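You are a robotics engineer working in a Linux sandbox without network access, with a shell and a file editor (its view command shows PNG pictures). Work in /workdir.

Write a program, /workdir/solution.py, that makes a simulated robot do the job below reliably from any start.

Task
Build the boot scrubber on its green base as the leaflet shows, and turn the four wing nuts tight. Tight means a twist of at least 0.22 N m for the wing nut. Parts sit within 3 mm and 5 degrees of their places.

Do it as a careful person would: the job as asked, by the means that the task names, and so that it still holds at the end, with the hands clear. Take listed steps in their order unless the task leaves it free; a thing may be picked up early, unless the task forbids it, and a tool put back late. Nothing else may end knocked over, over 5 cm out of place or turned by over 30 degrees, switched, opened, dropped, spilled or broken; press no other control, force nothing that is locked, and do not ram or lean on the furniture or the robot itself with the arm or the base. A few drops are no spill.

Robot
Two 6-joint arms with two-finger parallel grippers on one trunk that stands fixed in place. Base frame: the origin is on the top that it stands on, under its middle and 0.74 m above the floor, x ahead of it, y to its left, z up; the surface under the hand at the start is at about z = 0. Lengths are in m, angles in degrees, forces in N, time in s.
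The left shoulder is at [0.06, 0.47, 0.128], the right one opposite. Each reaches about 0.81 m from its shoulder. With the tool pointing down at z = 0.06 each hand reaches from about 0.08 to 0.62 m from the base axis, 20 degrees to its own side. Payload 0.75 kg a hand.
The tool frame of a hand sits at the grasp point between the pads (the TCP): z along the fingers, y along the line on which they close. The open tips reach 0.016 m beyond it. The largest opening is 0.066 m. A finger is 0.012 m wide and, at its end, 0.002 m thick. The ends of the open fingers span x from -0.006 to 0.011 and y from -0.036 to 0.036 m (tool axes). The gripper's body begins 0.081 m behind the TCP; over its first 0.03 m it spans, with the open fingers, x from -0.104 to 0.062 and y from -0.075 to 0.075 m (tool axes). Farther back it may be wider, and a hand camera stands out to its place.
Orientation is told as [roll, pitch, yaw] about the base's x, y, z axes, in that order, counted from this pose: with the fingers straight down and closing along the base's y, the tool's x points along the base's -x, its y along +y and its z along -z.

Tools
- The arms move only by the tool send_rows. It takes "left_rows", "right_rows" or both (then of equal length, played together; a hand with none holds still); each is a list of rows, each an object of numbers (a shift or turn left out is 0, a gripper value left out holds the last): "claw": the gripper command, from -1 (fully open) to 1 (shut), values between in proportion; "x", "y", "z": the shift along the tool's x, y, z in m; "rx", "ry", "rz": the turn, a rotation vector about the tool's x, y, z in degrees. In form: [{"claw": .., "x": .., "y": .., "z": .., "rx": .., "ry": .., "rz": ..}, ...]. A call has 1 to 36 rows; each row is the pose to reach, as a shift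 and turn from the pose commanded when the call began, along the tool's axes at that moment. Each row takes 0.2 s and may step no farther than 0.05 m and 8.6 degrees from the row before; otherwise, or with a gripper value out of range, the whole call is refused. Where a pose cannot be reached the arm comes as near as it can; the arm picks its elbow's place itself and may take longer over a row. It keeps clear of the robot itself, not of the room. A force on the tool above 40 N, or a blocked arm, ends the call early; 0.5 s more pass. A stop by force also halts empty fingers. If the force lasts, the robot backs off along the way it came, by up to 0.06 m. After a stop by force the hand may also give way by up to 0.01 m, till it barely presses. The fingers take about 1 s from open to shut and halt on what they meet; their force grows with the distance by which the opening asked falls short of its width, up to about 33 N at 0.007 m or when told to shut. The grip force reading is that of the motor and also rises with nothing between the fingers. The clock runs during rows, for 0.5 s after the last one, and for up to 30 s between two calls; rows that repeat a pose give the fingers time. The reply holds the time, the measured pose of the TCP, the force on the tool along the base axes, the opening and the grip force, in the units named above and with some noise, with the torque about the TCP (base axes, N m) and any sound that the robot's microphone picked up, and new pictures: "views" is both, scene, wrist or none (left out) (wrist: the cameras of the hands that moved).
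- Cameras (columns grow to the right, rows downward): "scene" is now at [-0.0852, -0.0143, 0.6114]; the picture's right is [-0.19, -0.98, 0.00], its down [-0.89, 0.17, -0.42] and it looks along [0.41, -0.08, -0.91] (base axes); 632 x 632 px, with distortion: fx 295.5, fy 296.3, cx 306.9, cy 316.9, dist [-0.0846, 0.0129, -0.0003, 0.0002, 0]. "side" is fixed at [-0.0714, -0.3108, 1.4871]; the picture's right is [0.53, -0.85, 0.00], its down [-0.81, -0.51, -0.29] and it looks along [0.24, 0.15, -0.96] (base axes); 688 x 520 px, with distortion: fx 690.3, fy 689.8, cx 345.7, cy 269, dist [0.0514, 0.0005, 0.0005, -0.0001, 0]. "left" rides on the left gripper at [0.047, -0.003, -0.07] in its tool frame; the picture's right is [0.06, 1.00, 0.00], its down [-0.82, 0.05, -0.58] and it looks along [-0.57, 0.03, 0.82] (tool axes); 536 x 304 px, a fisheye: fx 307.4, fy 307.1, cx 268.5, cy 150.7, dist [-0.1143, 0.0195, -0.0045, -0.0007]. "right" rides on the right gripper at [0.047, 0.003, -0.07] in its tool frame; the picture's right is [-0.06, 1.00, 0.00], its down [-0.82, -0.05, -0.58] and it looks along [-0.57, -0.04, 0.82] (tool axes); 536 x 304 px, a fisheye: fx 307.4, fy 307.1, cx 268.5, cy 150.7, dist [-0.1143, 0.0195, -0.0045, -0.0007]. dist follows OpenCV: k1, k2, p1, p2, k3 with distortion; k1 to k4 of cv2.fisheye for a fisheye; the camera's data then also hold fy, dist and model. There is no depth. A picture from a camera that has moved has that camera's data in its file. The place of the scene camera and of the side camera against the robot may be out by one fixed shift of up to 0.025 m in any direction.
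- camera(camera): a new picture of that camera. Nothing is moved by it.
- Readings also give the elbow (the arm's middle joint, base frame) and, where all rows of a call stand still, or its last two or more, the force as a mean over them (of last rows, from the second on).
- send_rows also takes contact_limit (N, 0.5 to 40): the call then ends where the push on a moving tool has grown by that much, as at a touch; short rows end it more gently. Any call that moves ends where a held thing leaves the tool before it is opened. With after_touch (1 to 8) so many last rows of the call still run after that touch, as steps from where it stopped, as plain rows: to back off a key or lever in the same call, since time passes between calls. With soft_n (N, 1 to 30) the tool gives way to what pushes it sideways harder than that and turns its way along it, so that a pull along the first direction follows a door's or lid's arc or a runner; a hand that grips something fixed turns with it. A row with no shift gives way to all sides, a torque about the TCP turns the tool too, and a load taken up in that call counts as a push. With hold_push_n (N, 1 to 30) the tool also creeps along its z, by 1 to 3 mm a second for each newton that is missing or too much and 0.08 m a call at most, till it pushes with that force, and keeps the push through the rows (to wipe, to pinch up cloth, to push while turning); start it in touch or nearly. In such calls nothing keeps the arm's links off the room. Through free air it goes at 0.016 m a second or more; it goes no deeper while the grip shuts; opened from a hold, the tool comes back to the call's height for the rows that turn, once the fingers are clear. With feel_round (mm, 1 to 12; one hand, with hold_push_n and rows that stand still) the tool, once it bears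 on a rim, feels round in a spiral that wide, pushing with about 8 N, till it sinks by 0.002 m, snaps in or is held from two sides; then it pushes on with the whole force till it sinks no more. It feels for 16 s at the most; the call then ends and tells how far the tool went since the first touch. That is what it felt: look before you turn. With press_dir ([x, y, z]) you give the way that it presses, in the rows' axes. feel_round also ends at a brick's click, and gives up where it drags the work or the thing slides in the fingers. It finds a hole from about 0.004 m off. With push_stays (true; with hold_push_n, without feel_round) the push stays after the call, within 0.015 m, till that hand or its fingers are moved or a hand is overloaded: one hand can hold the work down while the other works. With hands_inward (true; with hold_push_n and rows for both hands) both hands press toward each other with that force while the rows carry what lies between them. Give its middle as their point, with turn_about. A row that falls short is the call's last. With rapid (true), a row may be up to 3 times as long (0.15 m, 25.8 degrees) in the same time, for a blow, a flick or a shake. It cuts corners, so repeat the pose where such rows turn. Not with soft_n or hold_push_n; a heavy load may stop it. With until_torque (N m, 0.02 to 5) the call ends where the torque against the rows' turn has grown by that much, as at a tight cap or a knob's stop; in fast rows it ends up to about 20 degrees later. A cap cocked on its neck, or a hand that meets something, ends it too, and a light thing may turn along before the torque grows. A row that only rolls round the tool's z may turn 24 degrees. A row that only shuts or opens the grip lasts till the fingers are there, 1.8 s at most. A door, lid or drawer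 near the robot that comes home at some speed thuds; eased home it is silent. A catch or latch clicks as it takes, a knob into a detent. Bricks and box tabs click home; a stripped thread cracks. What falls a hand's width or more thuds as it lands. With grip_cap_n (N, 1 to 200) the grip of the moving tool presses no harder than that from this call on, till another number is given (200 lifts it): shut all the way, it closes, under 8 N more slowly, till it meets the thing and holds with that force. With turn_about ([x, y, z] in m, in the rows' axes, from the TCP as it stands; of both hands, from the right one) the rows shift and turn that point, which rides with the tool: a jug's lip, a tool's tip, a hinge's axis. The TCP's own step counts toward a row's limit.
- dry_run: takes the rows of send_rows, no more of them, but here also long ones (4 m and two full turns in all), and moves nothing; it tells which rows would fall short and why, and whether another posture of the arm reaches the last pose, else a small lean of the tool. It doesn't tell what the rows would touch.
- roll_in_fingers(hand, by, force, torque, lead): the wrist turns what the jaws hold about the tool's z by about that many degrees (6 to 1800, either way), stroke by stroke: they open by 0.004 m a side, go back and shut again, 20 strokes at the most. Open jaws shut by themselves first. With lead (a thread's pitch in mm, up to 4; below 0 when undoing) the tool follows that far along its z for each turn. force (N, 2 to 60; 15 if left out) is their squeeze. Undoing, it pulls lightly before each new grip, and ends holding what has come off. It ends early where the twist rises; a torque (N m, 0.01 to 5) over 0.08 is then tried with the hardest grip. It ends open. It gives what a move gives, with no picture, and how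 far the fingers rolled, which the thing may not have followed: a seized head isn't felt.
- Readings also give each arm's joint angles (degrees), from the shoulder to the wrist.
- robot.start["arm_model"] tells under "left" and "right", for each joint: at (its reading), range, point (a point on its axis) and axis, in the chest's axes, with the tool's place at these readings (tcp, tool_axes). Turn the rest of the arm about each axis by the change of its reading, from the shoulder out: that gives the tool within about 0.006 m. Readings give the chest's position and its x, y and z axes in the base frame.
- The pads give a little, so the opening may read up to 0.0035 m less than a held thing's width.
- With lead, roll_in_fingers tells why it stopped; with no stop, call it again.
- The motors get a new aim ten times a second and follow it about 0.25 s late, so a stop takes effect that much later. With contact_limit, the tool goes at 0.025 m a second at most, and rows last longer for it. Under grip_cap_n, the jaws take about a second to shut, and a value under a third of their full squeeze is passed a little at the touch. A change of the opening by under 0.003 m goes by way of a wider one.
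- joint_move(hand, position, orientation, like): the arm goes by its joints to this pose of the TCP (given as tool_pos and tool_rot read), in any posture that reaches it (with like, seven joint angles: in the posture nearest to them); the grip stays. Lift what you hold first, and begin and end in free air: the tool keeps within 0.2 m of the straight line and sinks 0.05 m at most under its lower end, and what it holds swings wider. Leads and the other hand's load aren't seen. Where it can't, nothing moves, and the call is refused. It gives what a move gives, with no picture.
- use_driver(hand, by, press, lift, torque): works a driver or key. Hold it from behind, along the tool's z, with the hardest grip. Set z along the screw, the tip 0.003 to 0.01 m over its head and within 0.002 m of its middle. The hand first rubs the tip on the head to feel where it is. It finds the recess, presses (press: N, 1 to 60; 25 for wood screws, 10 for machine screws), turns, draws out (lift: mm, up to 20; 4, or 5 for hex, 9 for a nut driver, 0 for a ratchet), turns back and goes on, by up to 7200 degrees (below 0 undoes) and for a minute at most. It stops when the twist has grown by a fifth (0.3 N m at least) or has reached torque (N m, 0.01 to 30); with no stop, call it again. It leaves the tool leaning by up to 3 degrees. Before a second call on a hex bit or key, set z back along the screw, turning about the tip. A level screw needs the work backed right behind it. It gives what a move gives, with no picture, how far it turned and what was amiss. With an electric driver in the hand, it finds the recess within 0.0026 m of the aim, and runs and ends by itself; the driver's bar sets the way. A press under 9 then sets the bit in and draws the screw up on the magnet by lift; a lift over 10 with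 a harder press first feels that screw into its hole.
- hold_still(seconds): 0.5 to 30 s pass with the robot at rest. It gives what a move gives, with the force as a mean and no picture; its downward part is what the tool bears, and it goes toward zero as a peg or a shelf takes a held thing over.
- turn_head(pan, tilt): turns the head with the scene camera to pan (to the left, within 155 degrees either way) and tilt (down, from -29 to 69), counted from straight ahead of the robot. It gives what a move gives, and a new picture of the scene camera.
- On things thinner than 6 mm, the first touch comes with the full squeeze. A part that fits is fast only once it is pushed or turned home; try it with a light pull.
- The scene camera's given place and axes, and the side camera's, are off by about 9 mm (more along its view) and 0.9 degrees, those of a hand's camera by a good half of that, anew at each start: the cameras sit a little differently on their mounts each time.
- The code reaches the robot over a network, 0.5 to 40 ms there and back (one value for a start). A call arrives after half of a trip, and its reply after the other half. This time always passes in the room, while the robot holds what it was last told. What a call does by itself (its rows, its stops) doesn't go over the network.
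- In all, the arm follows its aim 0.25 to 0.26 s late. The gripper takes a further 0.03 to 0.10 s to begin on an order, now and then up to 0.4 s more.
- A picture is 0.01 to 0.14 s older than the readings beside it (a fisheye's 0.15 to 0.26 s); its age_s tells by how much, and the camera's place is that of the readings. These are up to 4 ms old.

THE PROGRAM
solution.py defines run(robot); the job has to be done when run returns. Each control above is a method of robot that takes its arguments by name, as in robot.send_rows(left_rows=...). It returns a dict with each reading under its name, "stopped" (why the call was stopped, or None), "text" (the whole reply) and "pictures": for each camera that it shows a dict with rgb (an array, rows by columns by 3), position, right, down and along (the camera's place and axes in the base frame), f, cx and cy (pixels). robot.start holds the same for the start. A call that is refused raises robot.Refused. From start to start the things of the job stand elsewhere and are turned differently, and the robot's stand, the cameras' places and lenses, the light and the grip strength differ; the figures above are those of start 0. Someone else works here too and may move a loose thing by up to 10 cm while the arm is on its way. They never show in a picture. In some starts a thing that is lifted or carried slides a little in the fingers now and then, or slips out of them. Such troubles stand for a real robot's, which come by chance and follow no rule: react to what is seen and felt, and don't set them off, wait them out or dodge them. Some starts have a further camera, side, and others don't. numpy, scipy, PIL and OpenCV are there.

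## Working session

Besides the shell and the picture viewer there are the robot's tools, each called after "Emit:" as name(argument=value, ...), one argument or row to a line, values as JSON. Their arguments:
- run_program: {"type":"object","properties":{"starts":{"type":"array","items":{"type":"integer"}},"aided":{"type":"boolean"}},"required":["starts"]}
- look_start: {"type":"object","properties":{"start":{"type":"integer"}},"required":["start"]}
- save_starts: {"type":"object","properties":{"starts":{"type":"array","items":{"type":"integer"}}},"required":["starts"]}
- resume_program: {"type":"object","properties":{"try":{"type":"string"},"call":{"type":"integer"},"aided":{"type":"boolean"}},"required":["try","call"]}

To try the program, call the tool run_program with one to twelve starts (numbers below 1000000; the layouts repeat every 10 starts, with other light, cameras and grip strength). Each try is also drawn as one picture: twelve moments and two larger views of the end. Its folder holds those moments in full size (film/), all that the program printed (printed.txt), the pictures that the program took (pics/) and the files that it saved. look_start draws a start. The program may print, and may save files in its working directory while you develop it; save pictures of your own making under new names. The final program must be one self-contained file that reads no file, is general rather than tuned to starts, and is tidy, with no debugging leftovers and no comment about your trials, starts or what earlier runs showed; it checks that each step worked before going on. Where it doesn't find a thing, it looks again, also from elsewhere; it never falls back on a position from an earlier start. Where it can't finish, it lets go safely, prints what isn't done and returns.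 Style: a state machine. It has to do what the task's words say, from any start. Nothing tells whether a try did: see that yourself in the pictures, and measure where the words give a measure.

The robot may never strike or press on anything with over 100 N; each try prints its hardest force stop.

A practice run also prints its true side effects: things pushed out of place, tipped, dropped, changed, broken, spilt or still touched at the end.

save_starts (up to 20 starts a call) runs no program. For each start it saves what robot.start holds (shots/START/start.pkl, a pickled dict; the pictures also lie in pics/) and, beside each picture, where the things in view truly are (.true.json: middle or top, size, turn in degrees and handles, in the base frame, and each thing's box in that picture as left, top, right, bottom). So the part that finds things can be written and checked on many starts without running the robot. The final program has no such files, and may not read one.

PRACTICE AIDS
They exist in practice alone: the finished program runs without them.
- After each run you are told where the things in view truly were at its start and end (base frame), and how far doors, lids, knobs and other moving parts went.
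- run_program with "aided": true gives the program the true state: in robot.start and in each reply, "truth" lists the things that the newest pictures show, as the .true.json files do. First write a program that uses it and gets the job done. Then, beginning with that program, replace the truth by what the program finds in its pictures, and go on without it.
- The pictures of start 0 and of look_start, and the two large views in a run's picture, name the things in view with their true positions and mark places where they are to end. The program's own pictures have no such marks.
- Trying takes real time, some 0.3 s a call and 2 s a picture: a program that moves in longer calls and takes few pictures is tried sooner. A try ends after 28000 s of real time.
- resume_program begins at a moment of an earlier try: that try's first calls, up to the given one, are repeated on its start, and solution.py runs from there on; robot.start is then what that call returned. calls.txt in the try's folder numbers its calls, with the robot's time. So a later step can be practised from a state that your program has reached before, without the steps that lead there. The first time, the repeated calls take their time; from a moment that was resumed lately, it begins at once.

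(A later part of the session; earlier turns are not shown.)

Emit:
run_program(
  starts=[94,95,96,97,98,99,100,101,102,103,104,105],
)

```text
start 94: the program ran to its end; ended at 2943 s after 1286 calls; force stops 0; side effects: none; picture: runs/033_start94/film.png
truly, at the start (base frame, m): black sole brush middle [0.104, 0.138, 0.023], turned 119.0 degrees; red sole brush middle [0.225, 0.322, 0.023], turned -89.0 degrees; red sole brush middle [0.272, 0.457, 0.023], turned 84.0 degrees; black sole brush middle [0.279, 0.392, 0.023], turned -92.0 degrees; scraper bar middle [0.435, 0.372, 0.016], turned -86.0 degrees; yellow side brush middle [0.265, -0.132, 0.02], turned -90.0 degrees; cover strip middle [0.335, -0.323, 0.018], turned -91.0 degrees; scraper bar middle [0.619, 0.281, 0.016], turned 135.0 degrees; yellow side brush middle [0.271, -0.233, 0.02], turned -103.0 degrees; cover strip middle [0.334, -0.381, 0.018], turned -91.0 degrees; spacer tube middle [0.471, 0.144, 0.018], turned 128.0 degrees; spacer tube middle [0.578, 0.055, 0.018], turned 95.0 degrees; spacer tube middle [0.494, -0.173, 0.018], turned 62.0 degrees; spacer tube middle [0.48, -0.354, 0.018], turned -64.0 degrees; wing nut middle [0.576, 0.134, 0.01], turned 7.0 degrees; wing nut middle [0.465, -0.008, 0.01], turned 90.0 degrees
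truly, at the end (base frame, m): black sole brush middle [0.315, 0.12, 0.032], turned -90.0 degrees; red sole brush middle [0.315, 0.073, 0.032], turned -90.0 degrees; red sole brush middle [0.315, 0.028, 0.032], turned 90.0 degrees; black sole brush middle [0.316, -0.018, 0.032], turned -89.0 degrees; scraper bar middle [0.247, 0.05, 0.041], turned -90.0 degrees; yellow side brush middle [0.316, -0.048, 0.084], turned 90.0 degrees; cover strip middle [0.315, 0.162, 0.108], turned 90.0 degrees; scraper bar middle [0.383, 0.051, 0.041], turned 90.0 degrees; yellow side brush middle [0.315, 0.147, 0.084], turned -90.0 degrees; cover strip middle [0.316, -0.061, 0.108], turned -90.0 degrees; spacer tube middle [0.383, 0.162, 0.047], turned 139.0 degrees; spacer tube middle [0.246, 0.162, 0.047], turned 81.0 degrees; spacer tube middle [0.383, -0.061, 0.047], turned 124.0 degrees; spacer tube middle [0.248, -0.062, 0.047], turned 19.0 degrees; wing nut middle [0.383, -0.061, 0.122], turned -31.0 degrees; wing nut middle [0.246, 0.162, 0.122], turned -123.0 degrees
setback in grasp: the wing nut has been moved
setback in grasp: the wing nut has been moved
the boot scrubber is built and its wing nuts are tight

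start 95: the program ran to its end; ended at 2849 s after 1189 calls; force stops 0; side effects: none; picture: runs/033_start95/film.png
truly, at the start (base frame, m): black sole brush middle [0.151, 0.228, 0.023], turned -98.0 degrees; red sole brush middle [0.247, 0.297, 0.023], turned 97.0 degrees; red sole brush middle [0.348, 0.502, 0.023], turned -42.0 degrees; black sole brush middle [0.222, 0.379, 0.023], turned -75.0 degrees; scraper bar middle [0.458, 0.348, 0.016], turned -93.0 degrees; yellow side brush middle [0.299, -0.148, 0.02], turned -92.0 degrees; cover strip middle [0.176, -0.249, 0.018], turned -73.0 degrees; scraper bar middle [0.55, 0.357, 0.016], turned 79.0 degrees; yellow side brush middle [0.387, -0.252, 0.02], turned -86.0 degrees; cover strip middle [0.192, -0.305, 0.018], turned -73.0 degrees; spacer tube middle [0.481, 0.067, 0.018], turned -49.0 degrees; spacer tube middle [0.586, 0.081, 0.018], turned -92.0 degrees; spacer tube middle [0.504, -0.082, 0.018], turned -160.0 degrees; spacer tube middle [0.531, 0.022, 0.018], turned 39.0 degrees; wing nut middle [0.463, -0.076, 0.01], turned -92.0 degrees; wing nut middle [0.47, 0.122, 0.01], turned 93.0 degrees
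truly, at the end (base frame, m): black sole brush middle [0.314, 0.121, 0.032], turned -89.0 degrees; red sole brush middle [0.314, 0.074, 0.032], turned 91.0 degrees; red sole brush middle [0.314, 0.029, 0.032], turned -89.0 degrees; black sole brush middle [0.315, -0.018, 0.032], turned -89.0 degrees; scraper bar middle [0.246, 0.05, 0.041], turned -89.0 degrees; yellow side brush middle [0.315, -0.047, 0.084], turned 90.0 degrees; cover strip middle [0.314, 0.164, 0.108], turned 91.0 degrees; scraper bar middle [0.382, 0.052, 0.041], turned 91.0 degrees; yellow side brush middle [0.314, 0.149, 0.084], turned -89.0 degrees; cover strip middle [0.315, -0.061, 0.108], turned -90.0 degrees; spacer tube middle [0.381, 0.164, 0.047], turned -137.0 degrees; spacer tube middle [0.383, -0.061, 0.047], turned 39.0 degrees; spacer tube middle [0.247, -0.061, 0.047], turned -115.0 degrees; spacer tube middle [0.245, 0.163, 0.047], turned 11.0 degrees; wing nut middle [0.245, 0.162, 0.122], turned -125.0 degrees; wing nut middle [0.381, 0.164, 0.122], turned -127.0 degrees
setback in grasp: the red sole brush has been moved
the boot scrubber is built and its wing nuts are tight

start 96: the program ran to its end; ended at 3827 s after 1539 calls; force stops 0; side effects: none; picture: runs/033_start96/film.png
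truly, at the start (base frame, m): black sole brush middle [0.37, 0.341, 0.023], turned 83.0 degrees; red sole brush middle [0.381, 0.41, 0.023], turned -92.0 degrees; red sole brush middle [0.242, 0.615, 0.023], turned -123.0 degrees; black sole brush middle [0.394, 0.492, 0.023], turned -101.0 degrees; scraper bar middle [0.618, 0.249, 0.016], turned 1.0 degrees; yellow side brush middle [0.299, -0.05, 0.02], turned -85.0 degrees; cover strip middle [0.302, -0.229, 0.018], turned -88.0 degrees; scraper bar middle [0.571, 0.447, 0.016], turned 105.0 degrees; yellow side brush middle [0.34, -0.139, 0.02], turned -91.0 degrees; cover strip middle [0.304, -0.287, 0.018], turned -88.0 degrees; spacer tube middle [0.519, -0.141, 0.018], turned -98.0 degrees; spacer tube middle [0.421, -0.236, 0.018], turned 126.0 degrees; spacer tube middle [0.456, -0.028, 0.018], turned -111.0 degrees; spacer tube middle [0.451, -0.319, 0.018], turned -135.0 degrees; wing nut middle [0.375, -0.366, 0.01], turned -128.0 degrees; wing nut middle [0.489, -0.244, 0.01], turned -45.0 degrees
truly, at the end (base frame, m): black sole brush middle [0.314, 0.22, 0.032], turned 91.0 degrees; red sole brush middle [0.314, 0.127, 0.032], turned -89.0 degrees; red sole brush middle [0.314, 0.174, 0.032], turned -89.0 degrees; black sole brush middle [0.315, 0.081, 0.032], turned -89.0 degrees; scraper bar middle [0.245, 0.149, 0.041], turned -89.0 degrees; yellow side brush middle [0.313, 0.248, 0.084], turned -89.0 degrees; cover strip middle [0.312, 0.262, 0.108], turned 90.0 degrees; scraper bar middle [0.382, 0.151, 0.041], turned 91.0 degrees; yellow side brush middle [0.315, 0.053, 0.084], turned 90.0 degrees; cover strip middle [0.314, 0.038, 0.108], turned -90.0 degrees; spacer tube middle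 [0.245, 0.262, 0.047], turned 9.0 degrees; spacer tube middle [0.381, 0.263, 0.047], turned -112.0 degrees; spacer tube middle [0.247, 0.038, 0.047], turned -105.0 degrees; spacer tube middle [0.383, 0.039, 0.047], turned -35.0 degrees; wing nut middle [0.247, 0.038, 0.122], turned -4.0 degrees; wing nut middle [0.245, 0.262, 0.122], turned 82.0 degrees
setback in grasp: the wing nut has been moved
setback in grasp: the wing nut has been moved
setback in grasp: the wing nut has been moved
setback in search: no wing nut is found that can be taken
setback in grasp: the wing nut has been moved
setback in grasp: the wing nut has been moved
setback in grasp: the wing nut has been moved
setback in grasp: the wing nut has been moved
the boot scrubber is built and its wing nuts are tight

start 97: the program ran to its end; ended at 3022 s after 1284 calls; force stops 0; side effects: none; picture: runs/033_start97/film.png
truly, at the start (base frame, m): black sole brush middle [0.443, 0.384, 0.023], turned 177.0 degrees; red sole brush middle [0.563, 0.312, 0.023], turned 169.0 degrees; red sole brush middle [0.322, 0.497, 0.023], turned -97.0 degrees; black sole brush middle [0.307, 0.317, 0.023], turned -84.0 degrees; scraper bar middle [0.221, 0.598, 0.016], turned 18.0 degrees; yellow side brush middle [0.32, -0.085, 0.02], turned -92.0 degrees; cover strip middle [0.28, -0.302, 0.018], turned -114.0 degrees; scraper bar middle [0.493, 0.456, 0.016], turned 91.0 degrees; yellow side brush middle [0.263, -0.181, 0.02], turned -97.0 degrees; cover strip middle [0.256, -0.354, 0.018], turned -114.0 degrees; spacer tube middle [0.472, -0.1, 0.018], turned -44.0 degrees; spacer tube middle [0.415, -0.313, 0.018], turned 75.0 degrees; spacer tube middle [0.566, 0.12, 0.018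], turned 169.0 degrees; spacer tube middle [0.477, -0.371, 0.018], turned 164.0 degrees; wing nut middle [0.489, 0.174, 0.01], turned -100.0 degrees; wing nut middle [0.389, -0.177, 0.01], turned 146.0 degrees
truly, at the end (base frame, m): black sole brush middle [0.313, 0.17, 0.032], turned -90.0 degrees; red sole brush middle [0.313, 0.078, 0.032], turned -90.0 degrees; red sole brush middle [0.313, 0.124, 0.032], turned -90.0 degrees; black sole brush middle [0.313, 0.031, 0.032], turned -90.0 degrees; scraper bar middle [0.381, 0.101, 0.041], turned 90.0 degrees; yellow side brush middle [0.312, 0.198, 0.084], turned -90.0 degrees; cover strip middle [0.312, 0.213, 0.108], turned 90.0 degrees; scraper bar middle [0.245, 0.1, 0.041], turned -89.0 degrees; yellow side brush middle [0.314, 0.003, 0.084], turned 90.0 degrees; cover strip middle [0.313, -0.012, 0.108], turned -90.0 degrees; spacer tube middle [0.382, -0.011, 0.047], turned -9.0 degrees; spacer tube middle [0.246, -0.012, 0.047], turned 134.0 degrees; spacer tube middle [0.38, 0.213, 0.047], turned 173.0 degrees; spacer tube middle [0.244, 0.212, 0.047], turned -51.0 degrees; wing nut middle [0.244, 0.212, 0.122], turned 66.0 degrees; wing nut middle [0.246, -0.012, 0.122], turned -5.0 degrees
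setback in grasp: the scraper bar has been moved
setback in grasp: the fingers did not get down
the boot scrubber is built and its wing nuts are tight

start 98: the program ran to its end; ended at 2864 s after 1269 calls; force stops 0; side effects: none; picture: runs/033_start98/film.png
truly, at the start (base frame, m): black sole brush middle [0.238, 0.037, 0.023], turned -74.0 degrees; red sole brush middle [0.422, 0.221, 0.023], turned 1.0 degrees; red sole brush middle [0.101, 0.263, 0.023], turned 133.0 degrees; black sole brush middle [0.289, 0.186, 0.023], turned -91.0 degrees; scraper bar middle [0.489, 0.11, 0.016], turned -100.0 degrees; yellow side brush middle [0.264, -0.351, 0.02], turned -81.0 degrees; cover strip middle [0.305, -0.526, 0.018], turned -90.0 degrees; scraper bar middle [0.583, 0.052, 0.016], turned -99.0 degrees; yellow side brush middle [0.31, -0.453, 0.02], turned -95.0 degrees; cover strip middle [0.305, -0.584, 0.018], turned -90.0 degrees; spacer tube middle [0.454, -0.49, 0.018], turned -96.0 degrees; spacer tube middle [0.473, -0.353, 0.018], turned -6.0 degrees; spacer tube middle [0.423, -0.322, 0.018], turned -29.0 degrees; spacer tube middle [0.169, -0.577, 0.018], turned 129.0 degrees; wing nut middle [0.439, -0.444, 0.01], turned 176.0 degrees; wing nut middle [0.526, -0.114, 0.01], turned 38.0 degrees
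truly, at the end (base frame, m): black sole brush middle [0.315, -0.22, 0.032], turned -90.0 degrees; red sole brush middle [0.315, -0.174, 0.032], turned -90.0 degrees; red sole brush middle [0.315, -0.128, 0.032], turned 90.0 degrees; black sole brush middle [0.315, -0.081, 0.032], turned 90.0 degrees; scraper bar middle [0.247, -0.15, 0.041], turned -90.0 degrees; yellow side brush middle [0.314, -0.052, 0.084], turned -90.0 degrees; cover strip middle [0.315, -0.263, 0.108], turned -90.0 degrees; scraper bar middle [0.383, -0.149, 0.041], turned 90.0 degrees; yellow side brush middle [0.315, -0.248, 0.084], turned 90.0 degrees; cover strip middle [0.314, -0.038, 0.108], turned -90.0 degrees; spacer tube middle [0.246, -0.038, 0.047], turned -37.0 degrees; spacer tube middle [0.246, -0.263, 0.047], turned 7.0 degrees; spacer tube middle [0.383, -0.263, 0.047], turned 5.0 degrees; spacer tube middle [0.382, -0.038, 0.047], turned 129.0 degrees; wing nut middle [0.383, -0.262, 0.122], turned -30.0 degrees; wing nut middle [0.382, -0.038, 0.122], turned 42.0 degrees
the boot scrubber is built and its wing nuts are tight

start 99: the program ran to its end; ended at 2762 s after 1218 calls; force stops 0; side effects: none; picture: runs/033_start99/film.png
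truly, at the start (base frame, m): black sole brush middle [0.333, 0.247, 0.023], turned -94.0 degrees; red sole brush middle [0.246, 0.317, 0.023], turned -88.0 degrees; red sole brush middle [0.282, 0.504, 0.023], turned 53.0 degrees; black sole brush middle [0.316, 0.406, 0.023], turned 94.0 degrees; scraper bar middle [0.46, 0.376, 0.016], turned -90.0 degrees; yellow side brush middle [0.341, -0.141, 0.02], turned 92.0 degrees; cover strip middle [0.301, -0.323, 0.018], turned -90.0 degrees; scraper bar middle [0.598, 0.319, 0.016], turned -98.0 degrees; yellow side brush middle [0.275, -0.241, 0.02], turned 82.0 degrees; cover strip middle [0.301, -0.381, 0.018], turned -90.0 degrees; spacer tube middle [0.588, 0.06, 0.018], turned 65.0 degrees; spacer tube middle [0.463, -0.069, 0.018], turned -168.0 degrees; spacer tube middle [0.257, -0.447, 0.018], turned 79.0 degrees; spacer tube middle [0.468, 0.015, 0.018], turned 57.0 degrees; wing nut middle [0.492, 0.108, 0.01], turned 46.0 degrees; wing nut middle [0.5, 0.06, 0.01], turned 168.0 degrees
truly, at the end (base frame, m): black sole brush middle [0.314, 0.12, 0.032], turned -89.0 degrees; red sole brush middle [0.314, 0.074, 0.032], turned -89.0 degrees; red sole brush middle [0.314, 0.028, 0.032], turned 90.0 degrees; black sole brush middle [0.315, -0.018, 0.032], turned 91.0 degrees; scraper bar middle [0.382, 0.052, 0.041], turned 91.0 degrees; yellow side brush middle [0.314, -0.047, 0.084], turned 91.0 degrees; cover strip middle [0.313, 0.164, 0.108], turned 91.0 degrees; scraper bar middle [0.246, 0.05, 0.041], turned -89.0 degrees; yellow side brush middle [0.313, 0.149, 0.084], turned -89.0 degrees; cover strip middle [0.315, -0.061, 0.108], turned -90.0 degrees; spacer tube middle [0.381, 0.164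, 0.047], turned 32.0 degrees; spacer tube middle [0.247, -0.062, 0.047], turned -67.0 degrees; spacer tube middle [0.383, -0.061, 0.047], turned 130.0 degrees; spacer tube middle [0.244, 0.163, 0.047], turned 53.0 degrees; wing nut middle [0.381, 0.164, 0.122], turned 60.0 degrees; wing nut middle [0.245, 0.162, 0.122], turned -103.0 degrees
setback in grasp: the scraper bar has been moved
setback in grasp: the scraper bar has slipped out
the boot scrubber is built and its wing nuts are tight

start 100: the program ran to its end; ended at 2623 s after 1149 calls; force stops 0; side effects: none; picture: runs/033_start100/film.png
truly, at the start (base frame, m): black sole brush middle [0.486, -0.126, 0.023], turned 177.0 degrees; red sole brush middle [0.396, 0.086, 0.023], turned -38.0 degrees; red sole brush middle [0.234, 0.274, 0.023], turned -96.0 degrees; black sole brush middle [0.109, 0.128, 0.023], turned -109.0 degrees; scraper bar middle [0.256, 0.362, 0.016], turned 6.0 degrees; yellow side brush middle [0.295, -0.352, 0.02], turned -97.0 degrees; cover strip middle [0.222, -0.554, 0.018], turned -91.0 degrees; scraper bar middle [0.512, 0.106, 0.016], turned -90.0 degrees; yellow side brush middle [0.292, -0.454, 0.02], turned -85.0 degrees; cover strip middle [0.221, -0.612, 0.018], turned -91.0 degrees; spacer tube middle [0.577, -0.102, 0.018], turned -14.0 degrees; spacer tube middle [0.473, -0.248, 0.018], turned -33.0 degrees; spacer tube middle [0.394, -0.607, 0.018], turned 157.0 degrees; spacer tube middle [0.416, -0.373, 0.018], turned -97.0 degrees; wing nut middle [0.274, -0.673, 0.01], turned 61.0 degrees; wing nut middle [0.44, -0.166, 0.01], turned 98.0 degrees
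truly, at the end (base frame, m): black sole brush middle [0.313, -0.081, 0.032], turned 90.0 degrees; red sole brush middle [0.314, -0.174, 0.032], turned -90.0 degrees; red sole brush middle [0.314, -0.128, 0.032], turned 90.0 degrees; black sole brush middle [0.314, -0.22, 0.032], turned 90.0 degrees; scraper bar middle [0.245, -0.151, 0.041], turned -90.0 degrees; yellow side brush middle [0.313, -0.249, 0.084], turned 90.0 degrees; cover strip middle [0.314, -0.263, 0.108], turned -90.0 degrees; scraper bar middle [0.382, -0.151, 0.041], turned 90.0 degrees; yellow side brush middle [0.314, -0.054, 0.084], turned -90.0 degrees; cover strip middle [0.313, -0.039, 0.108], turned -90.0 degrees; spacer tube middle [0.381, -0.039, 0.047], turned -12.0 degrees; spacer tube middle [0.382, -0.263, 0.047], turned -38.0 degrees; spacer tube middle [0.245, -0.039, 0.047], turned -123.0 degrees; spacer tube middle [0.246, -0.263, 0.047], turned -92.0 degrees; wing nut middle [0.246, -0.263, 0.122], turned -35.0 degrees; wing nut middle [0.245, -0.039, 0.122], turned 170.0 degrees
the boot scrubber is built and its wing nuts are tight

start 101: the program ran to its end; ended at 2801 s after 1224 calls; force stops 0; side effects: none; picture: runs/033_start101/film.png
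truly, at the start (base frame, m): black sole brush middle [0.148, 0.286, 0.023], turned 95.0 degrees; red sole brush middle [0.165, 0.352, 0.023], turned -83.0 degrees; red sole brush middle [0.531, 0.387, 0.023], turned -26.0 degrees; black sole brush middle [0.3, 0.488, 0.023], turned 154.0 degrees; scraper bar middle [0.394, 0.448, 0.016], turned -92.0 degrees; yellow side brush middle [0.211, -0.095, 0.02], turned -83.0 degrees; cover strip middle [0.281, -0.276, 0.018], turned -94.0 degrees; scraper bar middle [0.446, 0.361, 0.016], turned -90.0 degrees; yellow side brush middle [0.178, -0.196, 0.02], turned -87.0 degrees; cover strip middle [0.277, -0.334, 0.018], turned -94.0 degrees; spacer tube middle [0.53, 0.131, 0.018], turned -151.0 degrees; spacer tube middle [0.393, -0.042, 0.018], turned 160.0 degrees; spacer tube middle [0.444, -0.162, 0.018], turned -4.0 degrees; spacer tube middle [0.433, -0.435, 0.018], turned 7.0 degrees; wing nut middle [0.405, 0.2, 0.01], turned 149.0 degrees; wing nut middle [0.442, 0.072, 0.01], turned -124.0 degrees
truly, at the end (base frame, m): black sole brush middle [0.262, 0.172, 0.032], turned 90.0 degrees; red sole brush middle [0.262, 0.079, 0.032], turned -90.0 degrees; red sole brush middle [0.261, 0.126, 0.032], turned -90.0 degrees; black sole brush middle [0.262, 0.033, 0.032], turned 90.0 degrees; scraper bar middle [0.33, 0.102, 0.041], turned 90.0 degrees; yellow side brush middle [0.261, 0.2, 0.084], turned -90.0 degrees; cover strip middle [0.261, 0.214, 0.108], turned 90.0 degrees; scraper bar middle [0.194, 0.102, 0.041], turned -90.0 degrees; yellow side brush middle [0.262, 0.005, 0.084], turned 90.0 degrees; cover strip middle [0.262, -0.01, 0.108], turned -90.0 degrees; spacer tube middle [0.329, 0.215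, 0.047], turned -51.0 degrees; spacer tube middle [0.194, -0.01, 0.047], turned -130.0 degrees; spacer tube middle [0.194, 0.214, 0.047], turned -6.0 degrees; spacer tube middle [0.33, -0.01, 0.047], turned 82.0 degrees; wing nut middle [0.194, -0.01, 0.122], turned -161.0 degrees; wing nut middle [0.33, 0.214, 0.122], turned 54.0 degrees
setback in grasp: the cover strip has slipped out
the boot scrubber is built and its wing nuts are tight

start 102: the program ran to its end; ended at 3762 s after 1478 calls; force stops 0; side effects: none; picture: runs/033_start102/film.png
truly, at the start (base frame, m): black sole brush middle [0.303, 0.144, 0.023], turned -98.0 degrees; red sole brush middle [0.294, 0.226, 0.023], turned -108.0 degrees; red sole brush middle [0.301, 0.322, 0.023], turned 85.0 degrees; black sole brush middle [0.688, 0.126, 0.023], turned -32.0 degrees; scraper bar middle [0.409, 0.429, 0.016], turned 160.0 degrees; yellow side brush middle [0.278, -0.247, 0.02], turned -100.0 degrees; cover strip middle [0.284, -0.45, 0.018], turned -84.0 degrees; scraper bar middle [0.476, 0.212, 0.016], turned -73.0 degrees; yellow side brush middle [0.305, -0.345, 0.02], turned -90.0 degrees; cover strip middle [0.29, -0.508, 0.018], turned -84.0 degrees; spacer tube middle [0.513, -0.173, 0.018], turned 136.0 degrees; spacer tube middle [0.423, -0.311, 0.018], turned 72.0 degrees; spacer tube middle [0.389, -0.57, 0.018], turned 145.0 degrees; spacer tube middle [0.471, -0.42, 0.018], turned -47.0 degrees; wing nut middle [0.476, -0.349, 0.01], turned -19.0 degrees; wing nut middle [0.42, -0.473, 0.01], turned 36.0 degrees
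truly, at the end (base frame, m): black sole brush middle [0.314, -0.119, 0.032], turned 89.0 degrees; red sole brush middle [0.313, -0.073, 0.032], turned -91.0 degrees; red sole brush middle [0.314, -0.028, 0.032], turned 89.0 degrees; black sole brush middle [0.315, 0.018, 0.032], turned 89.0 degrees; scraper bar middle [0.246, -0.05, 0.041], turned -91.0 degrees; yellow side brush middle [0.313, -0.148, 0.084], turned 89.0 degrees; cover strip middle [0.313, -0.163, 0.108], turned -91.0 degrees; scraper bar middle [0.382, -0.052, 0.041], turned 89.0 degrees; yellow side brush middle [0.314, 0.047, 0.084], turned -91.0 degrees; cover strip middle [0.315, 0.061, 0.108], turned 89.0 degrees; spacer tube middle [0.381, -0.163, 0.047], turned 120.0 degrees; spacer tube middle [0.245, -0.162, 0.047], turned 83.0 degrees; spacer tube middle [0.383, 0.06, 0.047], turned -74.0 degrees; spacer tube middle [0.247, 0.062, 0.047], turned -11.0 degrees; wing nut middle [0.245, -0.162, 0.122], turned -177.0 degrees; wing nut middle [0.381, -0.163, 0.122], turned 148.0 degrees
setback in grasp: the black sole brush has slipped out
setback in align: the black sole brush is not seen in the fingers
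setback in align: the black sole brush is not seen in the fingers
setback in lay_down: the black sole brush has slipped out
setback in grasp: the fingers did not get down
setback in lay_down: the right arm was stopped on its way
setback in grasp: the wing nut has been moved
setback in grasp: the wing nut has been moved
setback in grasp: the wing nut has been moved
setback in grasp: the wing nut has been moved
setback in grasp: the wing nut has been moved
setback in grasp: the wing nut has been moved
setback in grasp: the wing nut has been moved
setback in grasp: the wing nut has been moved
setback in grasp: the wing nut has been moved
setback in grasp: the wing nut has been moved
setback in grasp: the wing nut has been moved
setback in grasp: the wing nut has been moved
not done: 1 x wing nut

start 103: the program ran to its end; ended at 2808 s after 1186 calls; force stops 0; side effects: none; picture: runs/033_start103/film.png
truly, at the start (base frame, m): black sole brush middle [0.261, 0.346, 0.023], turned -88.0 degrees; red sole brush middle [0.553, 0.172, 0.023], turned 53.0 degrees; red sole brush middle [0.284, 0.593, 0.023], turned 51.0 degrees; black sole brush middle [0.268, 0.452, 0.023], turned -72.0 degrees; scraper bar middle [0.426, 0.481, 0.016], turned -93.0 degrees; yellow side brush middle [0.333, -0.06, 0.02], turned -90.0 degrees; cover strip middle [0.185, -0.235, 0.018], turned -79.0 degrees; scraper bar middle [0.572, 0.393, 0.016], turned -128.0 degrees; yellow side brush middle [0.31, -0.15, 0.02], turned -87.0 degrees; cover strip middle [0.196, -0.292, 0.018], turned -79.0 degrees; spacer tube middle [0.506, 0.023, 0.018], turned -90.0 degrees; spacer tube middle [0.513, -0.163, 0.018], turned -108.0 degrees; spacer tube middle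 [0.368, -0.269, 0.018], turned 147.0 degrees; spacer tube middle [0.385, -0.337, 0.018], turned 119.0 degrees; wing nut middle [0.505, -0.068, 0.01], turned 110.0 degrees; wing nut middle [0.382, -0.215, 0.01], turned 0.0 degrees
truly, at the end (base frame, m): black sole brush middle [0.313, 0.22, 0.032], turned -90.0 degrees; red sole brush middle [0.315, 0.127, 0.032], turned 90.0 degrees; red sole brush middle [0.315, 0.173, 0.032], turned 90.0 degrees; black sole brush middle [0.314, 0.082, 0.032], turned -90.0 degrees; scraper bar middle [0.247, 0.15, 0.041], turned -90.0 degrees; yellow side brush middle [0.314, 0.248, 0.084], turned -90.0 degrees; cover strip middle [0.314, 0.262, 0.108], turned 90.0 degrees; scraper bar middle [0.382, 0.15, 0.041], turned 91.0 degrees; yellow side brush middle [0.314, 0.053, 0.084], turned 90.0 degrees; cover strip middle [0.314, 0.038, 0.108], turned -90.0 degrees; spacer tube middle [0.381, 0.263, 0.047], turned -52.0 degrees; spacer tube middle [0.246, 0.262, 0.047], turned -6.0 degrees; spacer tube middle [0.246, 0.038, 0.047], turned 175.0 degrees; spacer tube middle [0.382, 0.038, 0.047], turned -142.0 degrees; wing nut middle [0.383, 0.039, 0.122], turned 56.0 degrees; wing nut middle [0.246, 0.262, 0.122], turned -120.0 degrees
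the boot scrubber is built and its wing nuts are tight

start 104: the program ran to its end; ended at 2805 s after 1250 calls; force stops 0; side effects: none; picture: runs/033_start104/film.png
truly, at the start (base frame, m): black sole brush middle [0.104, 0.138, 0.023], turned 119.0 degrees; red sole brush middle [0.225, 0.322, 0.023], turned -89.0 degrees; red sole brush middle [0.272, 0.457, 0.023], turned 84.0 degrees; black sole brush middle [0.279, 0.392, 0.023], turned -92.0 degrees; scraper bar middle [0.434, 0.372, 0.016], turned -85.0 degrees; yellow side brush middle [0.265, -0.132, 0.02], turned -90.0 degrees; cover strip middle [0.335, -0.323, 0.018], turned -91.0 degrees; scraper bar middle [0.619, 0.281, 0.016], turned 135.0 degrees; yellow side brush middle [0.271, -0.233, 0.02], turned -103.0 degrees; cover strip middle [0.334, -0.381, 0.018], turned -91.0 degrees; spacer tube middle [0.471, 0.144, 0.018], turned 128.0 degrees; spacer tube middle [0.578, 0.055, 0.018], turned 95.0 degrees; spacer tube middle [0.494, -0.173, 0.018], turned 62.0 degrees; spacer tube middle [0.48, -0.354, 0.018], turned -64.0 degrees; wing nut middle [0.576, 0.134, 0.01], turned 7.0 degrees; wing nut middle [0.465, -0.007, 0.01], turned 90.0 degrees
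truly, at the end (base frame, m): black sole brush middle [0.314, 0.119, 0.032], turned -90.0 degrees; red sole brush middle [0.315, 0.073, 0.032], turned -90.0 degrees; red sole brush middle [0.315, 0.028, 0.032], turned 90.0 degrees; black sole brush middle [0.315, -0.019, 0.032], turned -90.0 degrees; scraper bar middle [0.246, 0.049, 0.041], turned -90.0 degrees; yellow side brush middle [0.314, -0.048, 0.084], turned 90.0 degrees; cover strip middle [0.314, 0.162, 0.108], turned 90.0 degrees; scraper bar middle [0.382, 0.05, 0.041], turned 90.0 degrees; yellow side brush middle [0.314, 0.147, 0.084], turned -90.0 degrees; cover strip middle [0.314, -0.062, 0.108], turned -90.0 degrees; spacer tube middle [0.382, 0.162, 0.047], turned 126.0 degrees; spacer tube middle [0.246, 0.162, 0.047], turned 92.0 degrees; spacer tube middle [0.383, -0.062, 0.047], turned 83.0 degrees; spacer tube middle [0.247, -0.062, 0.047], turned 21.0 degrees; wing nut middle [0.382, 0.162, 0.122], turned 40.0 degrees; wing nut middle [0.246, 0.162, 0.122], turned -123.0 degrees
the boot scrubber is built and its wing nuts are tight

start 105: the program ran to its end; ended at 2933 s after 1226 calls; force stops 0; side effects: none; picture: runs/033_start105/film.png
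truly, at the start (base frame, m): black sole brush middle [0.151, 0.228, 0.023], turned -98.0 degrees; red sole brush middle [0.247, 0.297, 0.023], turned 97.0 degrees; red sole brush middle [0.348, 0.502, 0.023], turned -42.0 degrees; black sole brush middle [0.222, 0.378, 0.023], turned -75.0 degrees; scraper bar middle [0.458, 0.348, 0.016], turned -93.0 degrees; yellow side brush middle [0.299, -0.149, 0.02], turned -92.0 degrees; cover strip middle [0.176, -0.249, 0.018], turned -73.0 degrees; scraper bar middle [0.551, 0.357, 0.016], turned 79.0 degrees; yellow side brush middle [0.387, -0.253, 0.02], turned -86.0 degrees; cover strip middle [0.192, -0.305, 0.018], turned -73.0 degrees; spacer tube middle [0.481, 0.067, 0.018], turned -49.0 degrees; spacer tube middle [0.586, 0.081, 0.018], turned -92.0 degrees; spacer tube middle [0.504, -0.082, 0.018], turned -160.0 degrees; spacer tube middle [0.531, 0.022, 0.018], turned 39.0 degrees; wing nut middle [0.463, -0.076, 0.01], turned -92.0 degrees; wing nut middle [0.47, 0.122, 0.01], turned 93.0 degrees
truly, at the end (base frame, m): black sole brush middle [0.313, 0.12, 0.032], turned -90.0 degrees; red sole brush middle [0.314, 0.074, 0.032], turned 90.0 degrees; red sole brush middle [0.314, 0.028, 0.032], turned -90.0 degrees; black sole brush middle [0.315, -0.019, 0.032], turned -89.0 degrees; scraper bar middle [0.246, 0.05, 0.041], turned -90.0 degrees; yellow side brush middle [0.315, -0.046, 0.084], turned 90.0 degrees; cover strip middle [0.313, 0.162, 0.108], turned 90.0 degrees; scraper bar middle [0.382, 0.051, 0.041], turned 90.0 degrees; yellow side brush middle [0.314, 0.148, 0.084], turned -90.0 degrees; cover strip middle [0.315, -0.061, 0.108], turned -90.0 degrees; spacer tube middle [0.381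, 0.163, 0.047], turned -165.0 degrees; spacer tube middle [0.383, -0.061, 0.047], turned -143.0 degrees; spacer tube middle [0.247, -0.061, 0.047], turned -133.0 degrees; spacer tube middle [0.245, 0.163, 0.047], turned 7.0 degrees; wing nut middle [0.245, 0.162, 0.122], turned -125.0 degrees; wing nut middle [0.381, 0.163, 0.122], turned -120.0 degrees
setback in lay_down: the left arm was stopped on its way
setback in lay_down: the right arm was stopped on its way
the boot scrubber is built and its wing nuts are tight
```

```bash
cd /workdir/dev; cat ends.py; python3 ends.py 033; ls ../runs/033_start102 | head; ls ../runs/033_start102/pics | wc -l; tail -5 ../runs/033_start102/calls.txt
```

```text
import cv2,numpy as np,glob,sys
ims=[]
for d in sorted(glob.glob('/workdir/runs/%s_start*'%sys.argv[1])):
    im=cv2.imread(sorted(glob.glob(d+'/film/*'))[-1]); hsv=cv2.cvtColor(im,cv2.COLOR_BGR2HSV)
    m=cv2.GaussianBlur((((hsv[...,0]<6)|(hsv[...,0]>172))&(hsv[...,1]>140)&(hsv[...,2]>35)).astype(np.float32),(0,0),12)
    y,x=np.unravel_index(m.argmax(),m.shape); im=np.pad(im,((90,90),(90,90),(0,0)))[y+10:y+150,x:x+180]
    im=cv2.resize(im,None,fx=2.2,fy=2.2,interpolation=cv2.INTER_CUBIC); cv2.putText(im,d.split('start')[-1],(5,25),0,0.9,(255,255,255),2); ims.append(im)
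while len(ims)%4: ims.append(ims[0]*0)
cv2.imwrite('/workdir/v/a.jpg',np.vstack([np.hstack(ims[i:i+4]) for i in range(0,len(ims),4)]))
calls.txt
film
film.png
pics
printed.txt
solution.py
788
1474 3752.4 s send_rows
1475 3752.5 s camera
1476 3753.4 s send_rows
1477 3761.2 s send_rows
1478 3762.1 s send_rows
```

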